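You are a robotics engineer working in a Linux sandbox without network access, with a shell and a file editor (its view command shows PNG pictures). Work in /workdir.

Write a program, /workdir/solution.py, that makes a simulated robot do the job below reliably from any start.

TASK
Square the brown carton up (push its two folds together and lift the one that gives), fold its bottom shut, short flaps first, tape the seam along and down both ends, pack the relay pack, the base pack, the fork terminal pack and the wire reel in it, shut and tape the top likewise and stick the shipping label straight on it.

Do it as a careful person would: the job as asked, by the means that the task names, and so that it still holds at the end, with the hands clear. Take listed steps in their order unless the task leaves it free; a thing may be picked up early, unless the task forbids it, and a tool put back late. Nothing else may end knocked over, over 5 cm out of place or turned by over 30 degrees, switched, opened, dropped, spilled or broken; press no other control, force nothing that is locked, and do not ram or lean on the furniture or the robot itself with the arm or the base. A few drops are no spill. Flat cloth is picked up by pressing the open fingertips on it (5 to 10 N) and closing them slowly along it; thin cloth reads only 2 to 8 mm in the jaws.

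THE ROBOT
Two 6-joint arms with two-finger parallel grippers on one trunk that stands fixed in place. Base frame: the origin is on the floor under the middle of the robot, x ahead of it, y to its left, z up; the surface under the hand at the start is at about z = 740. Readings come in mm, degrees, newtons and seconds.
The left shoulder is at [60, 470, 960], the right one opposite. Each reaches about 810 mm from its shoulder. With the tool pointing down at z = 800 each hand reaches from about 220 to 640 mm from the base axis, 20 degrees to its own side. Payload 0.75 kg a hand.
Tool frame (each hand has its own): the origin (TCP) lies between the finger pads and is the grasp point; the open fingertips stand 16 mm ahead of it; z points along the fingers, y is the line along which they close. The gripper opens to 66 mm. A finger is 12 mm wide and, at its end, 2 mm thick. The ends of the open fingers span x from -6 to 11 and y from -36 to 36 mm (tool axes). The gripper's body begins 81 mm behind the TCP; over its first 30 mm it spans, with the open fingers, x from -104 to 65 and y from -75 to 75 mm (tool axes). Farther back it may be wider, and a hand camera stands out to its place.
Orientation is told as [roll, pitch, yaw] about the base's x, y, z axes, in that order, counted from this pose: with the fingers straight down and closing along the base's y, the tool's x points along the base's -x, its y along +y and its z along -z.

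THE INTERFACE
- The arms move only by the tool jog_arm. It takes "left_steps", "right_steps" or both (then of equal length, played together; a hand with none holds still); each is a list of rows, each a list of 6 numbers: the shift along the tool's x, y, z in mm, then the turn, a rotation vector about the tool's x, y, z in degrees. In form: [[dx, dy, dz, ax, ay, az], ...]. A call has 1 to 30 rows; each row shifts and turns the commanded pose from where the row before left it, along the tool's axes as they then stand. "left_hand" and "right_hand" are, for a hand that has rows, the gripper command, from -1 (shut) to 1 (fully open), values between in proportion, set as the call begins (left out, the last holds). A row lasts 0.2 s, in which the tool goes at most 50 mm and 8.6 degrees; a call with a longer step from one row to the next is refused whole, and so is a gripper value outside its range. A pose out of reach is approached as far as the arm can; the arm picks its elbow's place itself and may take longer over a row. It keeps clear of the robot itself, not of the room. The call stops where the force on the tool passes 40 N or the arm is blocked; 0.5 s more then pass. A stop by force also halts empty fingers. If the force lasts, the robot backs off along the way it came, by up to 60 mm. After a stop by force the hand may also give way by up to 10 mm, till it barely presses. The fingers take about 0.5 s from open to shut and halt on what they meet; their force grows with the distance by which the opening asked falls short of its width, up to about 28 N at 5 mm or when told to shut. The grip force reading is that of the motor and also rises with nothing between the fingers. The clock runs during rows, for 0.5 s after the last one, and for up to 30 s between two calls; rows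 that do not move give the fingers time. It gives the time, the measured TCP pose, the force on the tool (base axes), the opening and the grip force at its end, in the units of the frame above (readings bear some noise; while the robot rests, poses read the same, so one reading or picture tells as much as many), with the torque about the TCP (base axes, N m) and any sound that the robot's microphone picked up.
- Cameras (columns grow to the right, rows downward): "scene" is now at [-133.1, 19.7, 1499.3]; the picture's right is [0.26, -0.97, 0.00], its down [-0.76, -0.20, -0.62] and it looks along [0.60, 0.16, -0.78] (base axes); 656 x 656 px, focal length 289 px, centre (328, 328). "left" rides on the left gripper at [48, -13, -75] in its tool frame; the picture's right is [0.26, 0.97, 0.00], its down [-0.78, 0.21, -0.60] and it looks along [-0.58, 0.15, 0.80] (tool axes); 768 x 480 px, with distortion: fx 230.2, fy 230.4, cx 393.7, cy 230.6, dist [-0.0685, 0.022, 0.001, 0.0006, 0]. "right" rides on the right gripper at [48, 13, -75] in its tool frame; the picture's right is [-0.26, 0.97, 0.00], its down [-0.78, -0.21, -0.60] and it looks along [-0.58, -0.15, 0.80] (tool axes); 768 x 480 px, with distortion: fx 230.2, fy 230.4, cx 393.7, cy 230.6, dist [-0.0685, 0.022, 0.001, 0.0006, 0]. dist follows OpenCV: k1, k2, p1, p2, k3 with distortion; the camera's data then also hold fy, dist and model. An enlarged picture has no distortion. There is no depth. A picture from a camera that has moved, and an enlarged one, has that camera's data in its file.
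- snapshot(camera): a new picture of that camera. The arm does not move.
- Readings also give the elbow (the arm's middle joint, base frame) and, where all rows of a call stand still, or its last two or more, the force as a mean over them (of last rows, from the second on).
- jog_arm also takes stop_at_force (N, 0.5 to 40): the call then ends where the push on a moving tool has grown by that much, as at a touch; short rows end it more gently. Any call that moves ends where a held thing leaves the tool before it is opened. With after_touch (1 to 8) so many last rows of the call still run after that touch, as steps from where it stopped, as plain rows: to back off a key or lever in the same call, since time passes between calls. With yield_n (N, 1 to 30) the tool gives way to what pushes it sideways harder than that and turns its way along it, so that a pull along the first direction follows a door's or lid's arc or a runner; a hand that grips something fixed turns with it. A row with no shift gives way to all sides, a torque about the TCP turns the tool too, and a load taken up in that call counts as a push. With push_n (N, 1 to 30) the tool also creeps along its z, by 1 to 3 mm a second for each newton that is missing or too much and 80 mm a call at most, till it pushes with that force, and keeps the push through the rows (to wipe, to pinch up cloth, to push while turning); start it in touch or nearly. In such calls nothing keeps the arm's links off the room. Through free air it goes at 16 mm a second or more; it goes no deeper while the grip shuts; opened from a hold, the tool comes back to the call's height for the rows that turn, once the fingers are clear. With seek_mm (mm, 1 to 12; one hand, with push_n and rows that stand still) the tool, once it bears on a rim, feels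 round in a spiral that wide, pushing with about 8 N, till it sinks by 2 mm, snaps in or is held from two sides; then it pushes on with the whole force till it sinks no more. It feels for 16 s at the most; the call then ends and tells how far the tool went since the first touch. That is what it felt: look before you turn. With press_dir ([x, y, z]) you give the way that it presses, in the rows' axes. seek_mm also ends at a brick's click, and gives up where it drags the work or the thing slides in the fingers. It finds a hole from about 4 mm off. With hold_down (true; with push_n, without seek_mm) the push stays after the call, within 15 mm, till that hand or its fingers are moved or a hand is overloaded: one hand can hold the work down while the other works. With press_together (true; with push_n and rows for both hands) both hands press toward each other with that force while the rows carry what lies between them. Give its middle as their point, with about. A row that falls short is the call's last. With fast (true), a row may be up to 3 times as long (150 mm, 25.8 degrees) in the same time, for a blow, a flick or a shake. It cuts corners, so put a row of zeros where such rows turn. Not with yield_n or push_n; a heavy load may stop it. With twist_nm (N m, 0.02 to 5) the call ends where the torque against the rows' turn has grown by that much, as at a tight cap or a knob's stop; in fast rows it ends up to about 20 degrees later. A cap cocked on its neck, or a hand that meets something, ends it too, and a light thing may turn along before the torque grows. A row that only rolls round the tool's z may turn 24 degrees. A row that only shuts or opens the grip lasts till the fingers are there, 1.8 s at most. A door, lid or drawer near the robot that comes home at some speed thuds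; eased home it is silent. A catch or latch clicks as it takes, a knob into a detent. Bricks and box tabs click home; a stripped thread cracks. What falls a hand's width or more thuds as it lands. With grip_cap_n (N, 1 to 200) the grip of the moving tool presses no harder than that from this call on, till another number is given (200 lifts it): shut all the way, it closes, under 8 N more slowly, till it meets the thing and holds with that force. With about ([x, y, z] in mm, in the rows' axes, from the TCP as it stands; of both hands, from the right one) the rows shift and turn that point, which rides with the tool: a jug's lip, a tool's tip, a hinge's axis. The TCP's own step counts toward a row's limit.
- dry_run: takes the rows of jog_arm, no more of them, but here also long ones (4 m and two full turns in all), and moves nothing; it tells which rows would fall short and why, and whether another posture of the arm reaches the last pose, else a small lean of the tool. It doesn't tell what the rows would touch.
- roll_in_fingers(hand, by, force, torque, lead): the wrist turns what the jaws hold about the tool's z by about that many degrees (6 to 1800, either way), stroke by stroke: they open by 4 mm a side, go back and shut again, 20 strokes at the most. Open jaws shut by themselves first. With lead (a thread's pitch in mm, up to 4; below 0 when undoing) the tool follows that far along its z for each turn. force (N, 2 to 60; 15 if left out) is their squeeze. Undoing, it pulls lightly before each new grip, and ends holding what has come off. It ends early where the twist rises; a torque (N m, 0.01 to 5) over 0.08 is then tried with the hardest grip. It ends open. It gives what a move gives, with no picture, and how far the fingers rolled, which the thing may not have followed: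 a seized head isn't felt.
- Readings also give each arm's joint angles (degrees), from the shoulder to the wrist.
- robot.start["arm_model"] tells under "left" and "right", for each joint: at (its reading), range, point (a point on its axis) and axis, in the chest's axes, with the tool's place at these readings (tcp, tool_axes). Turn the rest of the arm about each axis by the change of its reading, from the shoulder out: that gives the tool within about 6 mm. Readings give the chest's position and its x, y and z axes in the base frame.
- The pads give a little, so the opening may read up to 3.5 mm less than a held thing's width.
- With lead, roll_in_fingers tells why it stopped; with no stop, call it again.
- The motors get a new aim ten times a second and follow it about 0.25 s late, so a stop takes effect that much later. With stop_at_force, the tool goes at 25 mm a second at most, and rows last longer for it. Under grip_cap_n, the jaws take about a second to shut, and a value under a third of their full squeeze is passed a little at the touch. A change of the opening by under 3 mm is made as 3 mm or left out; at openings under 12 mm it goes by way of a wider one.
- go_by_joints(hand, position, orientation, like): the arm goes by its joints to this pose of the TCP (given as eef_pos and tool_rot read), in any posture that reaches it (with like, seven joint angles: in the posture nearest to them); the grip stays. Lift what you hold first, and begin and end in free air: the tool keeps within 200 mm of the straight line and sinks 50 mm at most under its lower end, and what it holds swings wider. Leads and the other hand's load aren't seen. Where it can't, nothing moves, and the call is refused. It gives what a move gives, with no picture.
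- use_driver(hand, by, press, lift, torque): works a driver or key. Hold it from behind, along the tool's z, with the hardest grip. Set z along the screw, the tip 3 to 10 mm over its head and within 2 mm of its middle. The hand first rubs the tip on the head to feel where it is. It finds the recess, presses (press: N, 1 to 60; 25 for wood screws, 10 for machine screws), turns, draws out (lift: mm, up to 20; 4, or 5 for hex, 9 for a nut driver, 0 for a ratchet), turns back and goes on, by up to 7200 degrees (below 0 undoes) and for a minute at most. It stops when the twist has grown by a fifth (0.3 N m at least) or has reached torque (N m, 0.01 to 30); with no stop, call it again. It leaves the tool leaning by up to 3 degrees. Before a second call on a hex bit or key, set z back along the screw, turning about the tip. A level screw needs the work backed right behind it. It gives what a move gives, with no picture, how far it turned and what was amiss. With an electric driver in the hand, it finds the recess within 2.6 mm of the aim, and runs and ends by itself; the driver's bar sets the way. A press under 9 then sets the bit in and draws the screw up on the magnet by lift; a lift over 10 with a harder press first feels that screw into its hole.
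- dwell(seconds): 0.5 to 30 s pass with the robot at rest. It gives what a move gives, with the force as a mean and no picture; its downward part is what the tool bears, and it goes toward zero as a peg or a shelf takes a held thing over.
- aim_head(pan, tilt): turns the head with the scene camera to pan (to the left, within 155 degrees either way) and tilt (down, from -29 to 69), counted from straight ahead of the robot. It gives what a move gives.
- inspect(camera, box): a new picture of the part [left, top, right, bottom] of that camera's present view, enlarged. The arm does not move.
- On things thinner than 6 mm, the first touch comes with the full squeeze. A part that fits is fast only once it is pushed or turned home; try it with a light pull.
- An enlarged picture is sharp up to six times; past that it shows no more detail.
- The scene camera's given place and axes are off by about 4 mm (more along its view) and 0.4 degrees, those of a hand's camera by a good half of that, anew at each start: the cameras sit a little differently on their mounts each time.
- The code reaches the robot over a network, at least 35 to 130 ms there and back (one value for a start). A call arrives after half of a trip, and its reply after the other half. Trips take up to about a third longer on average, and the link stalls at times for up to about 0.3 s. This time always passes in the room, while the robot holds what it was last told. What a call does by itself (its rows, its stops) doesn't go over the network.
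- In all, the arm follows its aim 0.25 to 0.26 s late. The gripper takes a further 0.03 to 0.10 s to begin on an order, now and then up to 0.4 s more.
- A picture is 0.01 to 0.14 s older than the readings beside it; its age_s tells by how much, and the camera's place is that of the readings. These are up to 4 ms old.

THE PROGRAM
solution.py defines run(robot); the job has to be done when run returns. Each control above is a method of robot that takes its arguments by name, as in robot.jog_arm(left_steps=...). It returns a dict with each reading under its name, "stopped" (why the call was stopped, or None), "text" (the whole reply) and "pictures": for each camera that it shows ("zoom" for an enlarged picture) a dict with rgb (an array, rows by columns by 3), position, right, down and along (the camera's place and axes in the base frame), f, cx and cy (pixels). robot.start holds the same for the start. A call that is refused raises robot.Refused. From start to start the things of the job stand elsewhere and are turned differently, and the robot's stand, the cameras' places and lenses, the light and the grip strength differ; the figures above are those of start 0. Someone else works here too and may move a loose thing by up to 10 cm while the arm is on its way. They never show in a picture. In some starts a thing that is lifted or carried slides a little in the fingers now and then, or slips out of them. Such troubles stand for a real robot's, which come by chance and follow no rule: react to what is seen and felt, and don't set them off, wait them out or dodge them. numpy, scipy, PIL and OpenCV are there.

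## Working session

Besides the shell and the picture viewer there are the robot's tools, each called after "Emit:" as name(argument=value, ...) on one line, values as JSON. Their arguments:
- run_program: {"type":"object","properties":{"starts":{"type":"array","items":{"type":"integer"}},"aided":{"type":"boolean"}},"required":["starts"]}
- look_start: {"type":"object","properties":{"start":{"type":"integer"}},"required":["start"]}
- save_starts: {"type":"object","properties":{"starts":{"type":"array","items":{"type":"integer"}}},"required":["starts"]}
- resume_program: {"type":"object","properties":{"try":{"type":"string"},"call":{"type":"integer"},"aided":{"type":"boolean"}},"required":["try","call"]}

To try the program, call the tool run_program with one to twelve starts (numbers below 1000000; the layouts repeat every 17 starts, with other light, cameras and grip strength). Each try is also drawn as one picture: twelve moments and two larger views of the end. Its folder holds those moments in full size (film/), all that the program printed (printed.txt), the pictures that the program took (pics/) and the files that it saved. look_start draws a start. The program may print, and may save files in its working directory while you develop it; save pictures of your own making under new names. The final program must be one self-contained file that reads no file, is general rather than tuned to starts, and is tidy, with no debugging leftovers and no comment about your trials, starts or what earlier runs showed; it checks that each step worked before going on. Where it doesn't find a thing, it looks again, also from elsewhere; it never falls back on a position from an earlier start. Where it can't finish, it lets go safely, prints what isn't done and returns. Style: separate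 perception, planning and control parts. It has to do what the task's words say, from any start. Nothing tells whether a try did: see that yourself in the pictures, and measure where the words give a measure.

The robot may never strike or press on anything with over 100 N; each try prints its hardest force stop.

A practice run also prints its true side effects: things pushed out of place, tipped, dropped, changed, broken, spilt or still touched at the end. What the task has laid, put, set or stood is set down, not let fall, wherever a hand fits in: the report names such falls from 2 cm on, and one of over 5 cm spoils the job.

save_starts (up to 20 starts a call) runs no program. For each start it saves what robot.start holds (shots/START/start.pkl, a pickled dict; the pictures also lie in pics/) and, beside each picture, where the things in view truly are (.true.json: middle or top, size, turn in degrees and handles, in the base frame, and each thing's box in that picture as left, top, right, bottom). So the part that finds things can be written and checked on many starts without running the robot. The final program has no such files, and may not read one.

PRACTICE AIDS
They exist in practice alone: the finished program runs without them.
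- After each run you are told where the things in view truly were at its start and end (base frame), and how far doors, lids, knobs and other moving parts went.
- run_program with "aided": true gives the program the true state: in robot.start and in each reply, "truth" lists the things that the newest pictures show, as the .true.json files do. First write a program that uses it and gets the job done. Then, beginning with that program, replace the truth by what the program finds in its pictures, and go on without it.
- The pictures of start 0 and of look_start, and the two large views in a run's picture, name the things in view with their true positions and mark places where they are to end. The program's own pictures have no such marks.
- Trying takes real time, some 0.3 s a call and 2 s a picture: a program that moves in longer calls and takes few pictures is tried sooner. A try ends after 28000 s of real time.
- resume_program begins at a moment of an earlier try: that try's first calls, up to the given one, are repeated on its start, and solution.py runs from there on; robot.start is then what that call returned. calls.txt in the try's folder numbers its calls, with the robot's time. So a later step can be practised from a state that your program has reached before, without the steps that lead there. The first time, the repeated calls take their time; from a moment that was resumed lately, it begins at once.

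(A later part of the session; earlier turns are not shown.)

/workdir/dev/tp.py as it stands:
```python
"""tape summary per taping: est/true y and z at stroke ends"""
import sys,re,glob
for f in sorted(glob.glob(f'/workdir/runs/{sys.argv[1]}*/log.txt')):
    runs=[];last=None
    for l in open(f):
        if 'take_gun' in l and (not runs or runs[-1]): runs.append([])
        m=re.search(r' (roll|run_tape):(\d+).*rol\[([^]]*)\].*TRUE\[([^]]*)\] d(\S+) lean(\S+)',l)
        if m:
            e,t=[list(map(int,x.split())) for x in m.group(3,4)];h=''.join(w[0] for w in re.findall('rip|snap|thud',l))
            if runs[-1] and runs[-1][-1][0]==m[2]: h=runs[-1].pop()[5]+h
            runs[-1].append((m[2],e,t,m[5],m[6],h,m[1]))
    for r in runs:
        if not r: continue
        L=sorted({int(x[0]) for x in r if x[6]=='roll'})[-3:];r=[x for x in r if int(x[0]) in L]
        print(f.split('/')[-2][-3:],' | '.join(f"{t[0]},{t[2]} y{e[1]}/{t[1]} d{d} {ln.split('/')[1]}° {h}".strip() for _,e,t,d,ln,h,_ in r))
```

```bash
cd /workdir; cat src/30_perception.py; python3 dev/tp.py 118
```

```text
# ----------------------------------------------------------------------------------------------
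# Perception: pictures, colours and outlines
# ----------------------------------------------------------------------------------------------

Layer = namedtuple("Layer", "evidence polygons")
Outline = namedtuple("Outline", "body first second share normals")
Fit = namedtuple("Fit", "values seen agreement")
HIDDEN = 0.15


def ramp(values, zero, one):
    return np.clip((values - zero) / (one - zero), 0, 1)


def camera_pose(picture):
    left, _, right = np.linalg.svd(np.column_stack([picture["right"], picture["down"], picture["along"]]))
    return make_pose(picture["position"], left @ right)


def sample(image, pixels, outside=0):
    return cv2.remap(image, np.float32(pixels), None, cv2.INTER_LINEAR, borderValue=outside)


class View:
    """A picture with its camera's pose. `cast` holds the colours in which that camera shows the grey table."""

    def __init__(self, picture, camera, cast=None):
        self.camera = camera
        self.focal = picture["f"]
        self.centre = np.array([picture["cx"], picture["cy"]]) - 0.5
        self.rgb = np.asarray(picture["rgb"])
        self.cast = cast

    def table_colours(self):
        """The table in shade and in full light, brought to one brightness. Sunlight is warmer than shade."""
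        grid = block(range(300, 600, 10), range(-600, 260, 10), (TABLE,))
        colours = sample(cv2.blur(np.float32(self.rgb), (5, 5)), self.pixels(grid)[None])[0]
        paleness = colours.min(1)
        lit = np.median(colours[paleness >= np.percentile(paleness[paleness > 0], 70)], axis=0)
        bare = colours[paleness > 0.65 * lit.min()]
        warmth = bare[:, 0] / bare[:, 2]
        cool = bare[warmth <= np.median(warmth)]
        return np.array([np.median(cool / cool[:, 1:2], axis=0) * lit[1], lit])

    def pixels(self, points, camera=None):
        local = place(inverse(self.camera if camera is None else camera), points)
        return local[..., :2] / np.maximum(local[..., 2:], 5) * self.focal + self.centre

    def rays(self, pixels):
        slants = (np.asarray(pixels, float) - self.centre) / self.focal
        return np.concatenate([slants, np.ones_like(slants[..., :1])], -1) @ self.camera[:3, :3].T

    def points(self, pixels, height):
        """Where the rays through pixels meet a level plane."""
        rays = self.rays(pixels)
        return self.camera[:3, 3] + rays * (height - self.camera[2, 3]) / rays[..., 2:]

    def colours(self):
        """For each colour, how surely each pixel has it, from 0 to 1."""
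        shaded, lit = self.table_colours() if self.cast is None else self.cast
        rgb = cv2.GaussianBlur(self.rgb, (0, 0), 0.8) + np.float32(3)
        cast = shaded + (lit - shaded) * ramp(rgb[..., :1] / lit[0], 0.75, 0.9)
        red, green, blue = np.moveaxis(np.float32(rgb / cast), -1, 0)
        light = np.maximum.reduce([red, green, blue])
        warm, cold = np.log(red / green), np.log(blue / green)
        vivid = np.log(light / np.minimum.reduce([red, green, blue]))
        sheen = 0.11 * ramp(light, 0.7, 1)
        return {
            "card": (ramp(warm - cold + sheen, 0.2, 0.36) * ramp(warm, 0.02, 0.08) * ramp(warm, 0.6, 0.5)
                     * ramp(cold, -0.05, -0.11) * ramp(cold, -1.0, -0.8) * ramp(light, 1.5, 1.3)),
            "red": ramp(warm + 0.6 * cold, 0.22, 0.42) * ramp(warm, 0.2, 0.4),
            "orange": ramp(warm - cold, 0.6, 0.8) * ramp(warm, 0.25, 0.32),
            "yellow": ramp(cold, -0.5, -0.9) * ramp(warm, 0.42, 0.34) * ramp(warm, -0.1, 0) * ramp(light, 0.17, 0.25),
            "green": ramp(warm, -0.12, -0.3) * ramp(cold, 0, -0.12),
            "blue": ramp(cold - warm, 0.3, 0.55) * ramp(cold, 0.1, 0.2),
            "white": ramp(light, 0.55, 0.85) * ramp(vivid, 0.34, 0.2),
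            "dark": ramp(light, 0.5, 0.36) * ramp(vivid, 0.7, 0.5),
            "slate": ramp(light, 0.68, 0.55) * ramp(cold - warm, -0.02, 0.05) * ramp(vivid, 0.5, 0.35),
            "grey": ramp(light, 0.4, 0.5) * ramp(light, 1.45, 1.3) * ramp(vivid, 0.18, 0.12),
        }

    def evidence(self, *wanted, hiding=("dark",)):
        """1 where a pixel has a wanted colour, about 0 where it has one that may hide them, else -1."""
        shown = np.maximum.reduce([self.colours[name] for name in wanted])
        hidden = np.maximum.reduce([shown * 0] + [self.colours[name] for name in hiding])
        return shown + (1 - shown) * ((1 + HIDDEN) * hidden - 1)


def card_evidence(view, near_edge):
    """The floor before the table is as brown as card, so it tells nothing."""
    evidence = view.evidence("card", "orange", hiding=MAY_HIDE_CARD)
    rays = view.rays(np.indices(evidence.shape[::-1]).T)
    is_floor = rays @ np.cross(Y, (near_edge, 0, TABLE) - view.camera[:3, 3]) > 0
    return np.where(is_floor, np.float32(HIDDEN), evidence)


def silhouette(polygons, size):
    mask = np.zeros(size, np.float32)
    for corners in np.clip(polygons, -20000, 20000):
        cv2.fillConvexPoly(mask, cv2.convexHull(np.int32(corners * 16)), 1, shift=4)
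    return mask


def outline_points(outline, polygons):
    first, second = polygons[outline.body, outline.first], polygons[outline.body, outline.second]
    return first + (second - first) * outline.share[:, None]


def trace(polygons, size, spacing=6):
    """Points along the joint outline of projected convex bodies, as places on their edges."""
    rows = []
    for body, corners in enumerate(polygons):
        hull = cv2.convexHull(np.float32(corners), returnPoints=False).ravel()
        for first, second in zip(hull, np.roll(hull, -1)):
            edge = corners[second] - corners[first]
            count = min(150, int(length(edge) / spacing + 0.6))
            rows += [(body, first, second, (k + 0.5) / count, *(edge[::-1] * (1, -1) / length(edge)))
                     for k in range(count)]
    rows = np.reshape(rows or [(0, 0, 0, 0, 1, 0)], (-1, 6))
    outline = Outline(*rows[:, :3].T.astype(int), rows[:, 3], rows[:, 4:])
    beyond = outline_points(outline, polygons) + outline.normals * np.reshape((2.5, 7), (2, 1, 1))
    free = sample(silhouette(polygons, size), beyond, outside=1).max(0) < 0.5
    return Outline(*(part[free] for part in outline))


def profiles(evidence, outline, points, reach):
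    """The evidence along each normal of an outline, from inside to outside."""
    if not len(points):
        return np.zeros((0, 2 * reach + 1))
    return sample(evidence, points[:, None] + outline.normals[:, None] * np.arange(-reach, reach + 1)[:, None])


def find_edges(evidence, outline, points, reach):
    """How far out from each outline point the thing's edge is seen, and whether it is seen at all."""
    wide = 8
    sums = np.pad(np.cumsum(profiles(evidence, outline, points, reach + wide), 1), ((0, 0), (1, 0)))
    middle = np.arange(wide, sums.shape[1] - wide)
    steps = [(2 * sums[:, middle] - sums[:, middle - width] - sums[:, middle + width]) / width for width in (wide, 3)]
    offsets = middle - reach - wide - 0.5
    score = steps[0] + steps[1] - 0.5 * np.abs(offsets) / (reach + 5)
    rows, best = np.arange(len(points)), np.clip(score.argmax(1), 1, len(middle) - 2)
    before, peak, after = (score[rows, best + k] for k in (-1, 0, 1))
    fraction = np.clip((after - before) / np.maximum(4 * peak - 2 * before - 2 * after, 1e-3), -0.5, 0.5)
    return offsets[best] + fraction, steps[0][rows, best] > 1.35


def judge(layers, values):
    """The share of the outlines that the pictures confirm, of all and of those that they show."""
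    confirmed = refuted = total = 0
    for evidence, polygons in layers:
        outline = trace(polygons(values), evidence.shape)
        across = profiles(evidence, outline, outline_points(outline, polygons(values)), 6)
        inner, outer = across[:, :3].mean(1), across[:, -3:].mean(1)
        confirmed += np.sum((inner > 0.4) & (outer < -0.4))
        refuted += np.sum((inner < -0.4) | (outer > 0.5))
        total += len(inner)
    return Fit(values, confirmed / max(total, 1), confirmed / max(confirmed + refuted, 1))


def fit_outlines(layers, guess, spread, reaches=(40, 25, 15, 8, 5, 5), noise=4.0):
    """Adjusts values, each held near its guess by its spread, until the outlines lie on the edges seen."""
    guess, spread = np.asarray(guess, float), np.asarray(spread, float)
    scaled = np.zeros(len(guess))
    for reach in reaches:
        values = guess + scaled * spread
        slopes, gaps = [], []
        for evidence, polygons in layers:
            outline = trace(polygons(values), evidence.shape)
            points = outline_points(outline, polygons(values))
            offsets, seen = find_edges(evidence, outline, points, reach)
            moves = [outline_points(outline, polygons(values + nudge)) - points for nudge in np.diag(spread / 100)]
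            slopes.append((np.array(moves) * outline.normals).sum(2).T[seen] * 100)
            gaps.append(offsets[seen])
        slopes, gaps = np.vstack(slopes), np.concatenate(gaps)
        change = np.zeros(len(guess))
        for tolerance in reach / np.array([1, 2, 3, 4, 4]):
            weights = 1 / (1 + ((gaps - slopes @ change) / tolerance) ** 2) / noise ** 2
            change = np.linalg.solve(slopes.T * weights @ slopes + np.eye(len(guess)),
                                     slopes.T * weights @ gaps - scaled)
        scaled += change
    return judge(layers, guess + scaled * spread)


def slide_to_match(view, evidence, shape, spot, within):
    """Slides a shape over the table to where it covers the most evidence; gives that amount and the place."""
    scale = 4
    small = cv2.resize(evidence, None, fx=1 / scale, fy=1 / scale, interpolation=cv2.INTER_AREA)
    spot = np.array(spot, float)
    for reach in (within, within / 4 + 10, 8):
        bodies = place(on_table(*spot), shape)
        middle = bodies.mean((0, 1))
        margin = math.ceil(reach * view.focal / length(middle - view.camera[:3, 3]) / scale)
        mask = silhouette((view.pixels(bodies) + 0.5) / scale - 0.5, small.shape)
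        _, score, _, best = cv2.minMaxLoc(cv2.matchTemplate(np.pad(small, margin), mask, cv2.TM_CCORR))
        spot[:2] += (view.points(view.pixels(middle) + (np.array(best) - margin) * scale, middle[2]) - middle)[:2]
    return score, spot


def best_match(view, evidence, shape, spots, within):
    return max((slide_to_match(view, evidence, shape, spot, within) for spot in spots), key=lambda match: match[0])[1]


def fit_on_table(view, evidence, shape, spot):
    layer = Layer(evidence, lambda values: view.pixels(place(on_table(*values), shape)))
    return fit_outlines([layer], spot, (30, 30, 30))


def calibrate(scene, spot, sightings, mounts, near_edge):
    """The errors of the joints' readings and of the cameras' mounts, from many views of the flat carton."""
    def corrected(values):
        parts = dict(zip(("scene", "left", "right"), np.reshape(values[3:21], (3, 6))))
        return ({name: mounts[name] @ from_step(step) for name, step in parts.items()},
                dict(zip(SIDE, np.reshape(values[21:], (2, 6)))))

    def polygons(view, name, joints, values):
        true_mounts, offsets = corrected(values)
        carrier = hand_pose(name, joints + offsets[name]) if name in SIDE else np.eye(4)
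        return view.pixels(place(on_table(*values[:3]), FLAT_CARTON), carrier @ true_mounts[name])

    layers = [Layer(card_evidence(view, near_edge + 8), functools.partial(polygons, view, name, joints))
              for name, joints, view in [("scene", None, scene), *sightings]]
    spread = np.repeat((20, 4, 0.4, 1.8, 0.25, 1.8, 0.25, 0.8, 2.5, 0.8, 2.5), 3)
    fit = fit_outlines(layers, np.r_[spot, np.zeros(30)], spread, reaches=(90, 60, 40, 25, 15, 8, 5, 5))
    return fit, *corrected(fit.values)


205 128,-31 y0/-48 d6 -3° | 118,10 y4/-41 d11 -3° | 131,45 y-3/-24 d-0 -1° | 91,16 y28/-1 d2 -8° | 66,9 y19/-14 d3 -11°
205 125,-38 y-3/0 d6 -0° r | 126,1 y-2/0 d11 -0° rr | 130,40 y-3/-1 d1 -0° r | 97,17 y6/8 d3 -0° r | 67,15 y2/7 d4 -0° r | 68,16 y4/8 d5 -0° | -97,16 y1/8 d6 -1° rrrrr | -128,-10 y0/12 d0 -1° r | -127,-27 y3/12 d0 -1° r | -147,59 y4/14 d1 -0°
205 131,-39 y-2/2 d7 -1° r | 130,1 y-3/-3 d11 -1° r | 133,36 y-5/-8 d0 -0° | 97,15 y5/2 d3 -2° r | 67,15 y2/1 d5 -2° r | 67,16 y5/0 d6 -2° | -99,14 y2/2 d6 -2° rrrrr | -122,-17 y3/6 d-4 -1° r | -124,-33 y8/-2 d-4 -4° | -135,46 y2/3 d-2 -1°
206 130,-38 y-3/3 d6 -1° r | 129,-2 y-2/-1 d10 -1° r | 131,41 y-2/-2 d0 -1° | 97,15 y3/2 d3 -1° r | 67,14 y1/3 d5 -1° r | 67,15 y2/3 d6 -1° | -96,15 y1/1 d8 -1° rrrrr | -121,-19 y1/0 d-2 -1° r | -117,-43 y2/0 d-4 -1° r | -142,38 y3/2 d-3 0°
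206 127,-42 y-2/5 d7 0° r | 126,-5 y-3/2 d10 -0° r | 131,34 y-3/2 d2 0° | 93,14 y2/5 d3 1° r | 64,15 y-2/4 d5 1° r | 62,14 y0/3 d6 0° | -99,16 y-3/-2 d9 0° rrrrr | -125,-13 y-1/-1 d1 1° r | -126,-35 y2/2 d1 1° r | -137,51 y2/1 d2 1°
213 131,-47 y-4/1 d4 -1° r | 129,-10 y-1/2 d7 -1° r | 134,31 y-2/-2 d-0 -1° | 104,15 y6/5 d4 -1° r | 75,14 y3/3 d5 -1° r | 74,14 y5/5 d6 -1° r | -87,15 y1/-1 d8 -1° rrrr | -119,-22 y-2/-6 d-2 -2° r | -119,-47 y0/-5 d-3 -2° r | -134,38 y2/-3 d-3 -1°
213 127,-52 y-2/1 d5 -1° rsr | 127,-17 y-3/-1 d8 -0° srr | 131,22 y-3/2 d1 0° | 109,14 y1/4 d5 1° r | 81,15 y-1/2 d6 1° r | 80,16 y3/4 d7 1° | -87,15 y1/-2 d8 -0° rrrrr | -121,-16 y0/-1 d1 1° r | -120,-31 y3/1 d1 1° | -127,48 y4/2 d1 1°
214 125,-45 y-4/0 d6 -1° | 124,-7 y-4/0 d10 -1° rr | 136,32 y-3/6 d2 -1° | 96,13 y-3/4 d4 1° r | 71,15 y-7/1 d7 1° r | 70,15 y-6/1 d8 1° | -96,15 y-4/2 d9 0° rrrrr | -128,-17 y-1/5 d2 -1° r | -128,-36 y0/7 d2 1° r | -146,48 y3/10 d2 1°
214 130,-50 y0/2 d7 -1° | 129,-12 y-2/-1 d10 -1° rr | 136,28 y-2/0 d1 -1° | 101,15 y3/3 d5 0° r | 73,15 y0/4 d7 1° r | 73,15 y1/4 d8 1° | -92,16 y0/1 d10 -0° rrrrr | -123,-24 y3/-5 d-3 -2° r | -123,-55 y3/-5 d-5 -2° rsr | -142,28 y3/-2 d-5 -1°
215 132,-43 y-5/1 d5 0° r | 131,-8 y-3/0 d8 0° r | 133,35 y-3/-1 d1 1° | 98,15 y2/6 d3 1° r | 66,15 y1/4 d3 0° r | 65,15 y4/6 d4 0° | -97,14 y2/4 d4 0° rrrrr | -118,-19 y2/1 d-1 -0° r | -116,-44 y1/0 d-2 -0° r | -134,41 y3/2 d-2 0°
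215 127,-41 y-2/1 d5 -0° r | 126,-6 y-2/4 d8 0° r | 130,34 y-3/5 d1 1° | 95,15 y-2/5 d3 1° r | 65,15 y-4/5 d4 2° r | 64,15 y-2/3 d6 1° | -100,15 y-2/6 d7 2° rrrrr | -127,-13 y0/6 d1 2° r | -125,-29 y4/10 d1 1° r | -140,47 y2/7 d-0 0°
216 129,-40 y-3/3 d5 -1° r | 131,-2 y-1/4 d8 -0° r | 129,44 y0/4 d1 0° r | 92,16 y2/4 d3 0° r | 66,16 y0/5 d4 1° rr | 64,15 y3/4 d5 2° | -98,14 y3/1 d6 1° rrrrr | -122,-17 y0/-2 d-2 -1° r | -124,-41 y3/-5 d-3 -1° r | -144,44 y4/1 d-3 -2°
216 126,-43 y-7/-5 d5 -1° r | 126,-4 y-3/1 d7 -1° r | 133,31 y-4/0 d2 -0° | 94,15 y-3/-1 d3 1° r | 63,14 y-4/-3 d3 0° r | 64,16 y-2/-1 d5 0° | -102,15 y-1/0 d5 0° rrrrr | -125,-10 y0/0 d1 1° r | -126,-32 y0/-1 d1 1° r | -139,54 y3/1 d1 1°
217 130,-42 y-1/2 d7 -1° r | 128,-5 y-2/-1 d11 -1° r | 134,38 y-1/2 d1 -1° | 99,14 y5/3 d2 -1° r | 73,15 y2/2 d4 -1° r | 71,16 y5/3 d5 -0° | -94,14 y0/1 d5 -0° rrrrr | -123,-12 y0/3 d1 -2° r | -124,-36 y0/5 d1 -2° r | -142,52 y4/6 d1 -2°
217 128,-45 y0/5 d6 -1° r | 129,-9 y-2/-1 d10 -1° r | 134,29 y-3/1 d1 -1° | 100,16 y3/5 d3 -1° r | 71,16 y1/5 d5 -1° r | 68,14 y3/7 d5 0° | -93,15 y2/10 d7 0° rrrrr | -125,-12 y1/7 d0 -1° r | -124,-36 y2/11 d0 -0° r | -137,50 y3/10 d0 -0°
218 129,-36 y-1/1 d6 -1° r | 119,8 y6/7 d9 -0° r | 131,44 y-2/2 d1 -0° | 97,16 y3/5 d4 -0° r | 68,16 y-1/3 d6 -1° r | 67,14 y1/6 d6 0° | -96,14 y2/9 d7 -0° rrrrr | -122,-16 y0/3 d-2 -1° r | -119,-43 y0/5 d-3 -1° r | -140,43 y4/9 d-3 -0°
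218 128,-41 y-2/1 d6 -1° r | 128,-2 y-3/0 d10 -1° r | 132,35 y-1/0 d1 -0° | 96,13 y1/2 d3 -1° r | 68,15 y1/1 d5 -1° r | 68,16 y1/2 d6 -1° | -96,16 y1/1 d7 -2° rrrrr | -124,-18 y2/5 d-3 -1° r | -124,-35 y6/2 d-4 -2° | -135,48 y4/4 d-1 -1°
219 131,-41 y-3/1 d6 -1° r | 130,-4 y-3/2 d8 -0° r | 133,37 y-4/-1 d0 -0° | 97,14 y4/5 d3 0° r | 71,15 y1/4 d5 -0° r | 70,14 y2/5 d6 0° | -94,14 y0/0 d7 -1° rrrrr | -120,-22 y-1/-3 d-3 -1° r | -117,-44 y2/-3 d-3 -1° r | -138,40 y3/1 d-3 -1°
219 125,-48 y-1/5 d5 -0° r | 126,-10 y-1/3 d8 -0° r | 132,28 y-1/6 d1 0° | 102,14 y2/6 d3 1° r | 74,15 y-1/6 d5 1° r | 73,15 y1/7 d7 1° | -91,16 y-1/3 d7 0° rrrrr | -117,-13 y0/7 d1 2° r | -116,-33 y3/10 d1 2° r | -128,52 y3/9 d1 2°
220 131,-40 y-3/1 d5 -0° r | 130,-2 y-3/2 d8 -0° r | 137,38 y-3/-3 d2 0° | 98,15 y7/7 d3 -1° r | 70,16 y4/3 d4 -2° r | 69,15 y5/5 d5 -1° | -91,15 y3/7 d6 -1° rrrrr | -112,-16 y-1/6 d-0 -0° r | -107,-39 y2/6 d-1 -0° rr | -135,46 y4/10 d-1 0°
220 128,-51 y-6/-1 d5 -0° r | 127,-15 y-3/1 d7 -0° srr | 128,18 y-5/2 d0 1° | 119,9 y-7/2 d4 1° r | 86,15 y-4/9 d7 3° r | 83,14 y-2/12 d7 3° | -80,14 y1/16 d7 3° rrrrr | -127,-23 y2/21 d-2 2° | -126,-38 y8/21 d-2 1° | -139,40 y1/22 d-1 2°
227 129,-41 y-3/0 d5 -1° r | 128,-6 y-4/-1 d8 -0° r | 128,37 y-5/-3 d0 0° | 92,15 y5/6 d3 1° r | 64,14 y0/3 d3 0° r | 63,15 y1/1 d4 -0° | -100,15 y1/1 d5 -0° rrrrr | -124,-20 y0/1 d-1 -0° r | -124,-39 y0/2 d-1 -1° r | -147,42 y1/3 d-1 -1°
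227 128,-48 y-2/1 d6 -0° r | 126,-13 y-4/0 d8 0° r | 126,25 y-4/1 d1 1° | 98,15 y4/7 d3 1° r | 69,15 y-1/4 d4 0° r | 68,14 y3/5 d5 0° | -93,14 y1/9 d6 2° rrrrr | -126,-13 y0/8 d1 -0° r | -126,-36 y2/11 d1 0° r | -142,49 y2/11 d1 0° r
```

```bash
cd /workdir; grep -H "held thing left" runs/*/log.txt | cut -c1-170 | tail -50
```

```text
runs/105_start140/log.txt:138 t250 jog_ make_room:1979  r[562 -98 120] o23 C[ 414 -238  742] y-99 t0 kw=2 lw=2 stopped in row 11 (right hand): the held thing left the too
runs/105_start140/log.txt:151 t279 jog_ make_room:1979  r[ 601 -138  108] o23 C[ 414 -238  742] y-99 t0 kw=2 lw=2 stopped in row 6 (right hand): the held thing left the t
runs/105_start140/log.txt:275 t595 jog_ fold_short_flaps:2117  l[268 -35 149] o20 r[474 -74 145] o22 C[ 340 -129  866] y-22 t90 fb=-1 kb=-1 kw=87 lb=146 lw=87 rb=147 stop
runs/105_start141/log.txt:287 t521 jog_ fold_short_flaps:2117  l[240 -34 148] o21 r[448 -76 148] o22 C[ 308 -135  867] y-22 t90 fb=-2 kb=-2 kw=89 lb=147 lw=89 rb=143 stop
runs/105_start143/log.txt:219 t473 jog_ fold_short_flaps:2117  l[227 -43 148] o21 r[437 -63 150] o21 C[ 310 -129  866] y-16 t90 kw=90 lb=146 lw=90 rb=145 stopped in row 2
runs/105_start145/log.txt:116 t205 jog_ make_room:1979  l[438  71  69] o31 C[ 319 -131  742] y-85 t0 kw=2 lw=2 stopped in row 5 (left hand): the held thing left the tool;
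runs/105_start145/log.txt:201 t422 jog_ bend_past_square:2052  r[337 -24 108] o26 C[340 -20 742] y-90 t0 kw=135 lw=135 stopped in row 13 (right hand): the held thing left
runs/105_start145/log.txt:245 t549 jog_ fold_short_flaps:2117  l[220 -42 147] o21 r[431 -61 146] o20 C[ 303 -125  867] y-17 t90 fb=-1 kb=-1 kw=90 lb=148 lw=90 rb=151 stop
runs/109_start111/log.txt:192 t375 jog_ bend_past_square:2072  r[338 -25 107] o26 C[336 -20 742] y-90 t0 kw=135 lw=135 stopped in row 13 (right hand): the held thing left
runs/109_start111/log.txt:237 t497 jog_ fold_short_flaps:2137  l[222 -42 147] o21 r[431 -63 145] o21 C[ 304 -125  866] y-16 t90 fb=-1 kb=-1 kw=89 lb=148 lw=89 rb=150 stop
runs/109_start111/log.txt:458 t1032 jog_ fold_short_flaps:2137  l[228 -34  74] o21 r[430 -71  72] o29 C[ 305 -127  792] y160 t90 kb=90 kt=-43 kw=89 lb=90 lt=139 lw=89 rb=
runs/109_start130/log.txt:214 t450 jog_ fold_short_flaps:2137  l[216 -83 147] o21 r[ 429 -108  147] o21 C[ 296 -171  866] y-17 t90 fb=-2 kb=-1 kw=88 lb=147 lw=88 rb=145 s
runs/109_start130/log.txt:339 t789 jog_ pack:2310  l[391 314 199] o23 fb=90 kb=90 kt=-42 kw=88 lb=90 lw=88 rb=90 heard: thud stopped in row 11 (left hand): the held thing
runs/109_start130/log.txt:351 t810 jog_ pack:2310  l[390 307 147] o21 fb=90 kb=90 kt=-42 kw=88 lb=90 lw=88 rb=90 stopped in row 8 (left hand): the held thing left the too
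runs/109_start138/log.txt:112 t187 jog_ make_room:1999  l[347  61  71] o31 kw=2 lw=2 stopped in row 6 (left hand): the held thing left the tool; the commanded pose is now
runs/109_start138/log.txt:235 t498 jog_ fold_short_flaps:2137  l[265 -36 148] o21 r[473 -73 147] o21 C[ 332 -118  866] y-22 t90 fb=-1 kb=-1 kw=89 lb=149 lw=89 rb=149 stop
runs/109_start141/log.txt:173 t321 jog_ bend_past_square:2072  r[345 -24 105] o26 C[344 -27 742] y-94 t0 kw=135 lw=135 stopped in row 12 (right hand): the held thing left
runs/109_start142/log.txt:454 t1044 jog_ fold_short_flaps:2137  l[272 -31  73] o21 r[472 -70  72] o28 C[ 347 -131  792] y160 t90 kb=90 kt=-42 kw=88 lb=90 lt=139 lw=88 rb=
runs/109_start150/log.txt:227 t466 jog_ fold_short_flaps:2137  l[226 -74 149] o21 r[436 -96 146] o21 C[ 306 -157  866] y-17 t90 kw=88 lb=145 lw=88 rb=148 stopped in row 1
runs/109_start150/log.txt:371 t847 jog_ pack:2310  l[284 227 135] o22 fb=90 ft=-42 kb=90 kt=-42 kw=88 lb=90 lw=88 stopped in row 8 (left hand): the held thing left the to
runs/109_start150/log.txt:455 t1020 jog_ fold_short_flaps:2137  l[231 -44  75] o21 r[ 429 -101   72] o26 C[ 299 -144  792] y154 t90 kb=90 kt=-42 kw=88 lb=90 lt=139 lw=88 
runs/109_start152/log.txt:263 t590 jog_ take_gun:2212  r[ 388 -566  203] o0 rol[ 345 -372  -40] q[  7  62 -39] TRUE[ 312 -391 -165] d23 lean77/12 fb=89 ft=5 kb=88 kt=-2 k
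runs/109_start152/log.txt:488 t1113 jog_ fold_short_flaps:2137  l[228 -49  74] o21 r[428 -90  71] o29 C[ 303 -149  792] y160 t90 kb=90 kt=-41 kw=89 lb=90 lt=139 lw=89 rb=
runs/109_start155/log.txt:233 t483 jog_ fold_short_flaps:2137  l[270 -32 147] o21 r[477 -73 147] o21 C[ 337 -117  866] y-21 t90 fb=-1 kb=-1 kw=89 lb=149 lw=89 rb=148 stop
runs/109_start161/log.txt:270 t562 jog_ fold_short_flaps:2137  l[280 -53 148] o21 r[483 -93 148] o21 C[ 349 -150  866] y-23 t90 fb=-1 kb=-1 kw=89 lb=143 lw=89 rb=146 stop
runs/109_start161/log.txt:438 t981 jog_ pack:2310  l[596 237 109] o13 fb=90 ft=-42 kb=90 kt=-42 kw=88 lb=90 lt=-1 lw=88 stopped in row 6 (left hand): the held thing left 
runs/114_start213/log.txt:197 t410 jog_ bend_past_square:2082  r[337 -25 111] o26 C[343 -24 742] y-91 t0 kw=135 lw=135 stopped in row 12 (right hand): the held thing left
runs/118_start205/log.txt:244 t528 jog_ fold_short_flaps:2166  l[228 -42 150] o22 F[1 0 1] r[436 -64 149] o20 F[4 5 1] C[ 311 -131  867] y-16 t90 fb=-1 kw=90 lb=144 lw=90
runs/118_start206/log.txt:237 t490 jog_ fold_short_flaps:2166  l[262 -34 146] o21 F[ 4 -8  2] r[466 -71 147] o22 F[5 5 0] C[ 330 -120  866] y-21 t90 kw=88 lb=150 lw=88 rb
runs/118_start213/log.txt:197 t402 jog_ bend_past_square:2101  r[336 -24 109] o26 F[2 3 0] C[341 -22 742] y-90 t0 kw=135 lw=135 stopped in row 12 (right hand): the held t
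runs/118_start213/log.txt:242 t527 jog_ fold_short_flaps:2166  l[222 -43 148] o22 F[-2  4 -1] r[431 -64 147] o20 F[1 1 0] C[ 304 -126  866] y-17 t90 fb=-1 kb=-1 kw=88 lb=
runs/118_start214/log.txt:118 t202 jog_ make_room:2023  l[397 158  75] o31 F[-2  3  0] C[475 -16 742] y-96 t0 kw=2 lw=2 stopped in row 5 (left hand): the held thing left 
runs/118_start214/log.txt:225 t469 jog_ fold_short_flaps:2166  l[262 -32 147] o22 F[ 2 -4  1] r[470 -74 147] o21 F[5 5 3] C[ 343 -124  867] y-22 t90 kb=-1 kw=90 lb=149 lw
runs/118_start214/log.txt:226 t470 jog_ fold_short_flaps:2166  l[262 -33 149] o21 F[ 2 -6  2] r[469 -74 149] o21 F[5 5 0] C[ 343 -124  867] y-22 t90 kb=-1 kw=90 lb=144 lw
runs/118_start214/log.txt:227 t472 jog_ fold_short_flaps:2166  l[264 -34 152] o22 F[ 3 -4  1] r[470 -74 149] o21 F[5 4 2] C[ 345 -125  867] y-22 t90 kb=-1 kw=91 lb=141 lw
runs/118_start215/log.txt:225 t488 jog_ fold_short_flaps:2166  l[217 -82 146] o21 F[-3  9 -2] r[ 429 -108  144] o21 F[0 2 0] C[ 296 -173  866] y-17 t90 kb=-1 kw=89 lb=150
runs/118_start216/log.txt:206 t409 jog_ bend_past_square:2101  r[324 -34 106] o26 F[1 3 1] C[327 -26 742] y-92 t0 kw=135 lw=135 stopped in row 12 (right hand): the held t
runs/118_start216/log.txt:252 t536 jog_ fold_short_flaps:2166  l[214 -44 149] o21 F[-2  3 -1] r[426 -66 145] o21 F[4 4 1] C[ 301 -124  866] y-16 t90 fb=-1 kb=-2 kw=89 lb=
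runs/118_start216/log.txt:424 t963 jog_ pack:2341  l[430 278 127] o19 F[-3  1  0] C[312 -70 792] y176 t90 fb=90 kb=90 kt=-42 kw=89 lb=90 lw=89 stopped in row 7 (left hand
runs/118_start217/log.txt:130 t233 jog_ make_room:2023  l[407  60  72] o24 F[-6  6  0] C[ 450 -175  742] y-90 t0 kw=2 lw=2 stopped in row 8 (left hand): the held thing le
runs/118_start217/log.txt:142 t260 jog_ make_room:2023  l[383  28  75] o34 F[-9 12  0] C[ 450 -175  742] y-90 t0 kw=2 lw=2 stopped in row 6 (left hand): the held thing le
runs/118_start217/log.txt:256 t550 jog_ fold_short_flaps:2166  l[260 -34 148] o22 F[0 1 1] r[468 -76 146] o22 F[-2 -1  1] C[ 338 -124  866] y-21 t90 fb=-1 kb=-1 kw=88 lb=
runs/118_start218/log.txt:239 t500 jog_ fold_short_flaps:2166  l[222 -73 148] o21 F[0 1 1] r[428 -94 146] o21 F[0 1 1] C[ 305 -158  866] y-16 t90 kw=90 lb=146 lw=90 rb=14
runs/118_start218/log.txt:458 t1030 jog_ fold_short_flaps:2166  l[226 -41  74] o21 F[-1  3 -1] r[422 -97  73] o26 F[0 0 0] C[ 291 -142  792] y154 t90 kb=90 kt=-41 kw=90 l
runs/118_start219/log.txt:179 t346 jog_ bend_past_square:2101  r[333 -32 109] o26 F[1 1 1] C[335 -28 742] y-90 t0 kw=134 lw=134 stopped in row 11 (right hand): the held t
runs/118_start219/log.txt:433 t986 jog_ fold_short_flaps:2166  l[226 -32  75] o21 F[0 0 0] r[428 -67  72] o27 F[3 2 1] C[ 302 -129  792] y160 t90 kb=90 kt=-42 kw=89 lb=90
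runs/118_start220/log.txt:89 t144 jog_ make_room:2023  l[323 288  34] o32 F[ 0 -1  0] kw=2 lw=2 stopped in row 8 (left hand): the held thing left the tool; the commanded 
runs/118_start220/log.txt:482 t1078 jog_ fold_short_flaps:2166  l[228 -52  72] o21 F[ 1 -2  0] r[427 -91  74] o27 F[0 0 0] C[ 302 -152  792] y160 t90 fb=90 kb=90 kt=-42 k
runs/118_start220/log.txt:604 t1378 jog_ run_tape:2271  r[ 311 -260  363] o0 F[ 0  0 -1] rol[ -10 -182   73] q[ 48  71 106] C[ 320 -157  792] y163 t90 fb=90 ft=90 kb=90 k
runs/118_start227/log.txt:254 t541 jog_ fold_short_flaps:2166  l[269 -33 148] o21 F[ 4 -7  1] r[477 -74 147] o21 F[5 5 2] C[ 342 -127  866] y-23 t90 fb=-1 kb=-2 kw=90 lb=
```

```bash
cd /workdir; ls runs | wc -l; ls runs | tail -40 | tr '\n' ' '; df -h /workdir | tail -1; grep -H "SETBACK something slipped" -B1 runs/*/log.txt | grep -v SETBACK | cut -c1-150
```

```text
216
109_start130 109_start138 109_start141 109_start142 109_start143 109_start150 109_start151 109_start152 109_start155 109_start161 109_start174 110_start151 111_start151 112_start141 113_start204 113_start205 113_start206 113_start207 113_start208 113_start209 113_start210 113_start211 113_start212 113_start213 114_start206 114_start213 115_start213 116_start206 117_start213 118_start205 118_start206 118_start213 118_start214 118_start215 118_start216 118_start217 118_start218 118_start219 118_start220 118_start227 /dev/vda        252G   17G   65G  21% /
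runs/088_start10/log.txt-330 t759 jog_ pack:2098  l[317 316  93] o28 C[368 -75 792] y180 t90 kb=90 kt=-42 kw=91 lb=90 rb=90 stopped in row 5 (left han
--
runs/095_start103/log.txt-114 t198 jog_ make_room:1860  l[417 377  12] o46 C[ 414 -168  742] y-78 t0 kw=2 stopped in row 14 (left hand): the held thin
--
runs/101_start114/log.txt-367 t862 jog_ pack:2167  l[515 277 140] o18 fb=90 ft=-42 kb=90 kt=-42 kw=90 lb=90 lw=90 stopped in row 8 (left hand): the he
--
runs/101_start118/log.txt-459 t1090 jog_ pack:2167  l[276 318 103] o15 fb=90 ft=-42 kb=90 kt=-42 kw=88 lb=90 lw=88 stopped in row 6 (left hand): the h
--
runs/101_start123/log.txt-97 t155 jog_ make_room:1884  l[358  80  72] o28 kw=2 lw=2 stopped in row 8 (left hand): the held thing left the tool; the co
--
runs/101_start123/log.txt-151 t276 jog_ make_room:1884  r[ 635 -100   74] o27 C[ 414 -238  742] y-99 t0 kw=2 lw=2 stopped in row 4 (right hand): the h
--
runs/101_start123/log.txt-162 t303 jog_ make_room:1884  r[ 637 -101   77] o26 C[ 414 -238  742] y-99 t0 kw=2 lw=2 stopped in row 4 (right hand): the h
--
runs/101_start123/log.txt-174 t330 jog_ make_room:1884  r[ 638 -101   80] o31 C[ 414 -238  742] y-99 t0 kw=2 lw=2 stopped in row 4 (right hand): the h
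--
runs/101_start123/log.txt-186 t357 jog_ make_room:1884  r[ 637 -101   78] o29 C[ 414 -238  742] y-99 t0 kw=2 lw=2 stopped in row 4 (right hand): the h
--
runs/101_start123/log.txt-198 t386 jog_ make_room:1884  r[ 640 -102   80] o27 C[ 414 -238  742] y-99 t0 kw=2 lw=2 stopped in row 4 (right hand): the h
--
runs/102_start110/log.txt-114 t185 jog_ make_room:1922  l[368 -60  74] o36 C[ 481 -288  742] y-61 t0 kw=2 lw=2 stopped in row 6 (left hand): the held 
--
runs/102_start110/log.txt-275 t611 jog_ take_gun:2110  r[ 476 -678  157] o22 rol[ 483 -441  -84] q[  2  63 -42] TRUE[ 459 -459 -147] d-1 lean48/31  st
--
runs/102_start118/log.txt-442 t998 jog_ pack:2216  l[278 318  88] o24 fb=90 ft=-42 kb=90 kt=-41 kw=90 lb=90 lw=90 stopped in row 5 (left hand): the he
--
runs/102_start123/log.txt-302 t668 jog_ take_gun:2108  r[ 536 -661   96] o6 rol[ 548 -475 -139] q[  4  55 -26] TRUE[ 549 -489 -153] d-1 lean87/2  stop
--
runs/103_start108/log.txt-359 t864 jog_ pack:2254  l[516 318 117] o21 C[368 -81 792] y178 t90 fb=90 kb=90 kt=-42 kw=88 lb=90 lw=88 rb=90 stopped in ro
--
runs/103_start135/log.txt-393 t896 jog_ pack:2254  l[540 316  85] o19 C[315 -75 792] y-179 t90 fb=90 kb=90 kt=-42 kw=90 lb=90 lw=90 stopped in row 5 (
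--
runs/104_start122/log.txt-252 t556 jog_ take_gun:2173  r[ 494 -523  103] o2 rol[ 474 -370 -134] q[-4 46  0] TRUE[ 465 -391 -154] d1 lean85/2 fb=90 ft=
--
runs/105_start110/log.txt-113 t186 jog_ make_room:1979  l[371 -56  80] o36 C[ 481 -288  742] y-61 t0 kw=2 lw=2 stopped in row 6 (left hand): the held 
--
runs/105_start110/log.txt-158 t283 jog_ make_room:1979  l[332 108  66] o10 kw=2 lw=2 stopped in row 6 (left hand): the held thing left the tool; the c
--
runs/105_start140/log.txt-138 t250 jog_ make_room:1979  r[562 -98 120] o23 C[ 414 -238  742] y-99 t0 kw=2 lw=2 stopped in row 11 (right hand): the hel
--
runs/105_start140/log.txt-151 t279 jog_ make_room:1979  r[ 601 -138  108] o23 C[ 414 -238  742] y-99 t0 kw=2 lw=2 stopped in row 6 (right hand): the h
--
runs/105_start145/log.txt-116 t205 jog_ make_room:1979  l[438  71  69] o31 C[ 319 -131  742] y-85 t0 kw=2 lw=2 stopped in row 5 (left hand): the held 
--
runs/109_start130/log.txt-339 t789 jog_ pack:2310  l[391 314 199] o23 fb=90 kb=90 kt=-42 kw=88 lb=90 lw=88 rb=90 heard: thud stopped in row 11 (left h
--
runs/109_start130/log.txt-351 t810 jog_ pack:2310  l[390 307 147] o21 fb=90 kb=90 kt=-42 kw=88 lb=90 lw=88 rb=90 stopped in row 8 (left hand): the hel
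--
runs/109_start138/log.txt-112 t187 jog_ make_room:1999  l[347  61  71] o31 kw=2 lw=2 stopped in row 6 (left hand): the held thing left the tool; the c
--
runs/109_start150/log.txt-371 t847 jog_ pack:2310  l[284 227 135] o22 fb=90 ft=-42 kb=90 kt=-42 kw=88 lb=90 lw=88 stopped in row 8 (left hand): the he
--
runs/109_start152/log.txt-263 t590 jog_ take_gun:2212  r[ 388 -566  203] o0 rol[ 345 -372  -40] q[  7  62 -39] TRUE[ 312 -391 -165] d23 lean77/12 fb=8
--
runs/109_start161/log.txt-438 t981 jog_ pack:2310  l[596 237 109] o13 fb=90 ft=-42 kb=90 kt=-42 kw=88 lb=90 lt=-1 lw=88 stopped in row 6 (left hand): 
--
runs/118_start214/log.txt-118 t202 jog_ make_room:2023  l[397 158  75] o31 F[-2  3  0] C[475 -16 742] y-96 t0 kw=2 lw=2 stopped in row 5 (left hand): 
--
runs/118_start216/log.txt-424 t963 jog_ pack:2341  l[430 278 127] o19 F[-3  1  0] C[312 -70 792] y176 t90 fb=90 kb=90 kt=-42 kw=89 lb=90 lw=89 stopped
--
runs/118_start217/log.txt-130 t233 jog_ make_room:2023  l[407  60  72] o24 F[-6  6  0] C[ 450 -175  742] y-90 t0 kw=2 lw=2 stopped in row 8 (left hand
--
runs/118_start217/log.txt-142 t260 jog_ make_room:2023  l[383  28  75] o34 F[-9 12  0] C[ 450 -175  742] y-90 t0 kw=2 lw=2 stopped in row 6 (left hand
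--
runs/118_start220/log.txt-89 t144 jog_ make_room:2023  l[323 288  34] o32 F[ 0 -1  0] kw=2 lw=2 stopped in row 8 (left hand): the held thing left the 
--
runs/118_start220/log.txt-604 t1378 jog_ run_tape:2271  r[ 311 -260  363] o0 F[ 0  0 -1] rol[ -10 -182   73] q[ 48  71 106] C[ 320 -157  792] y163 t90
```

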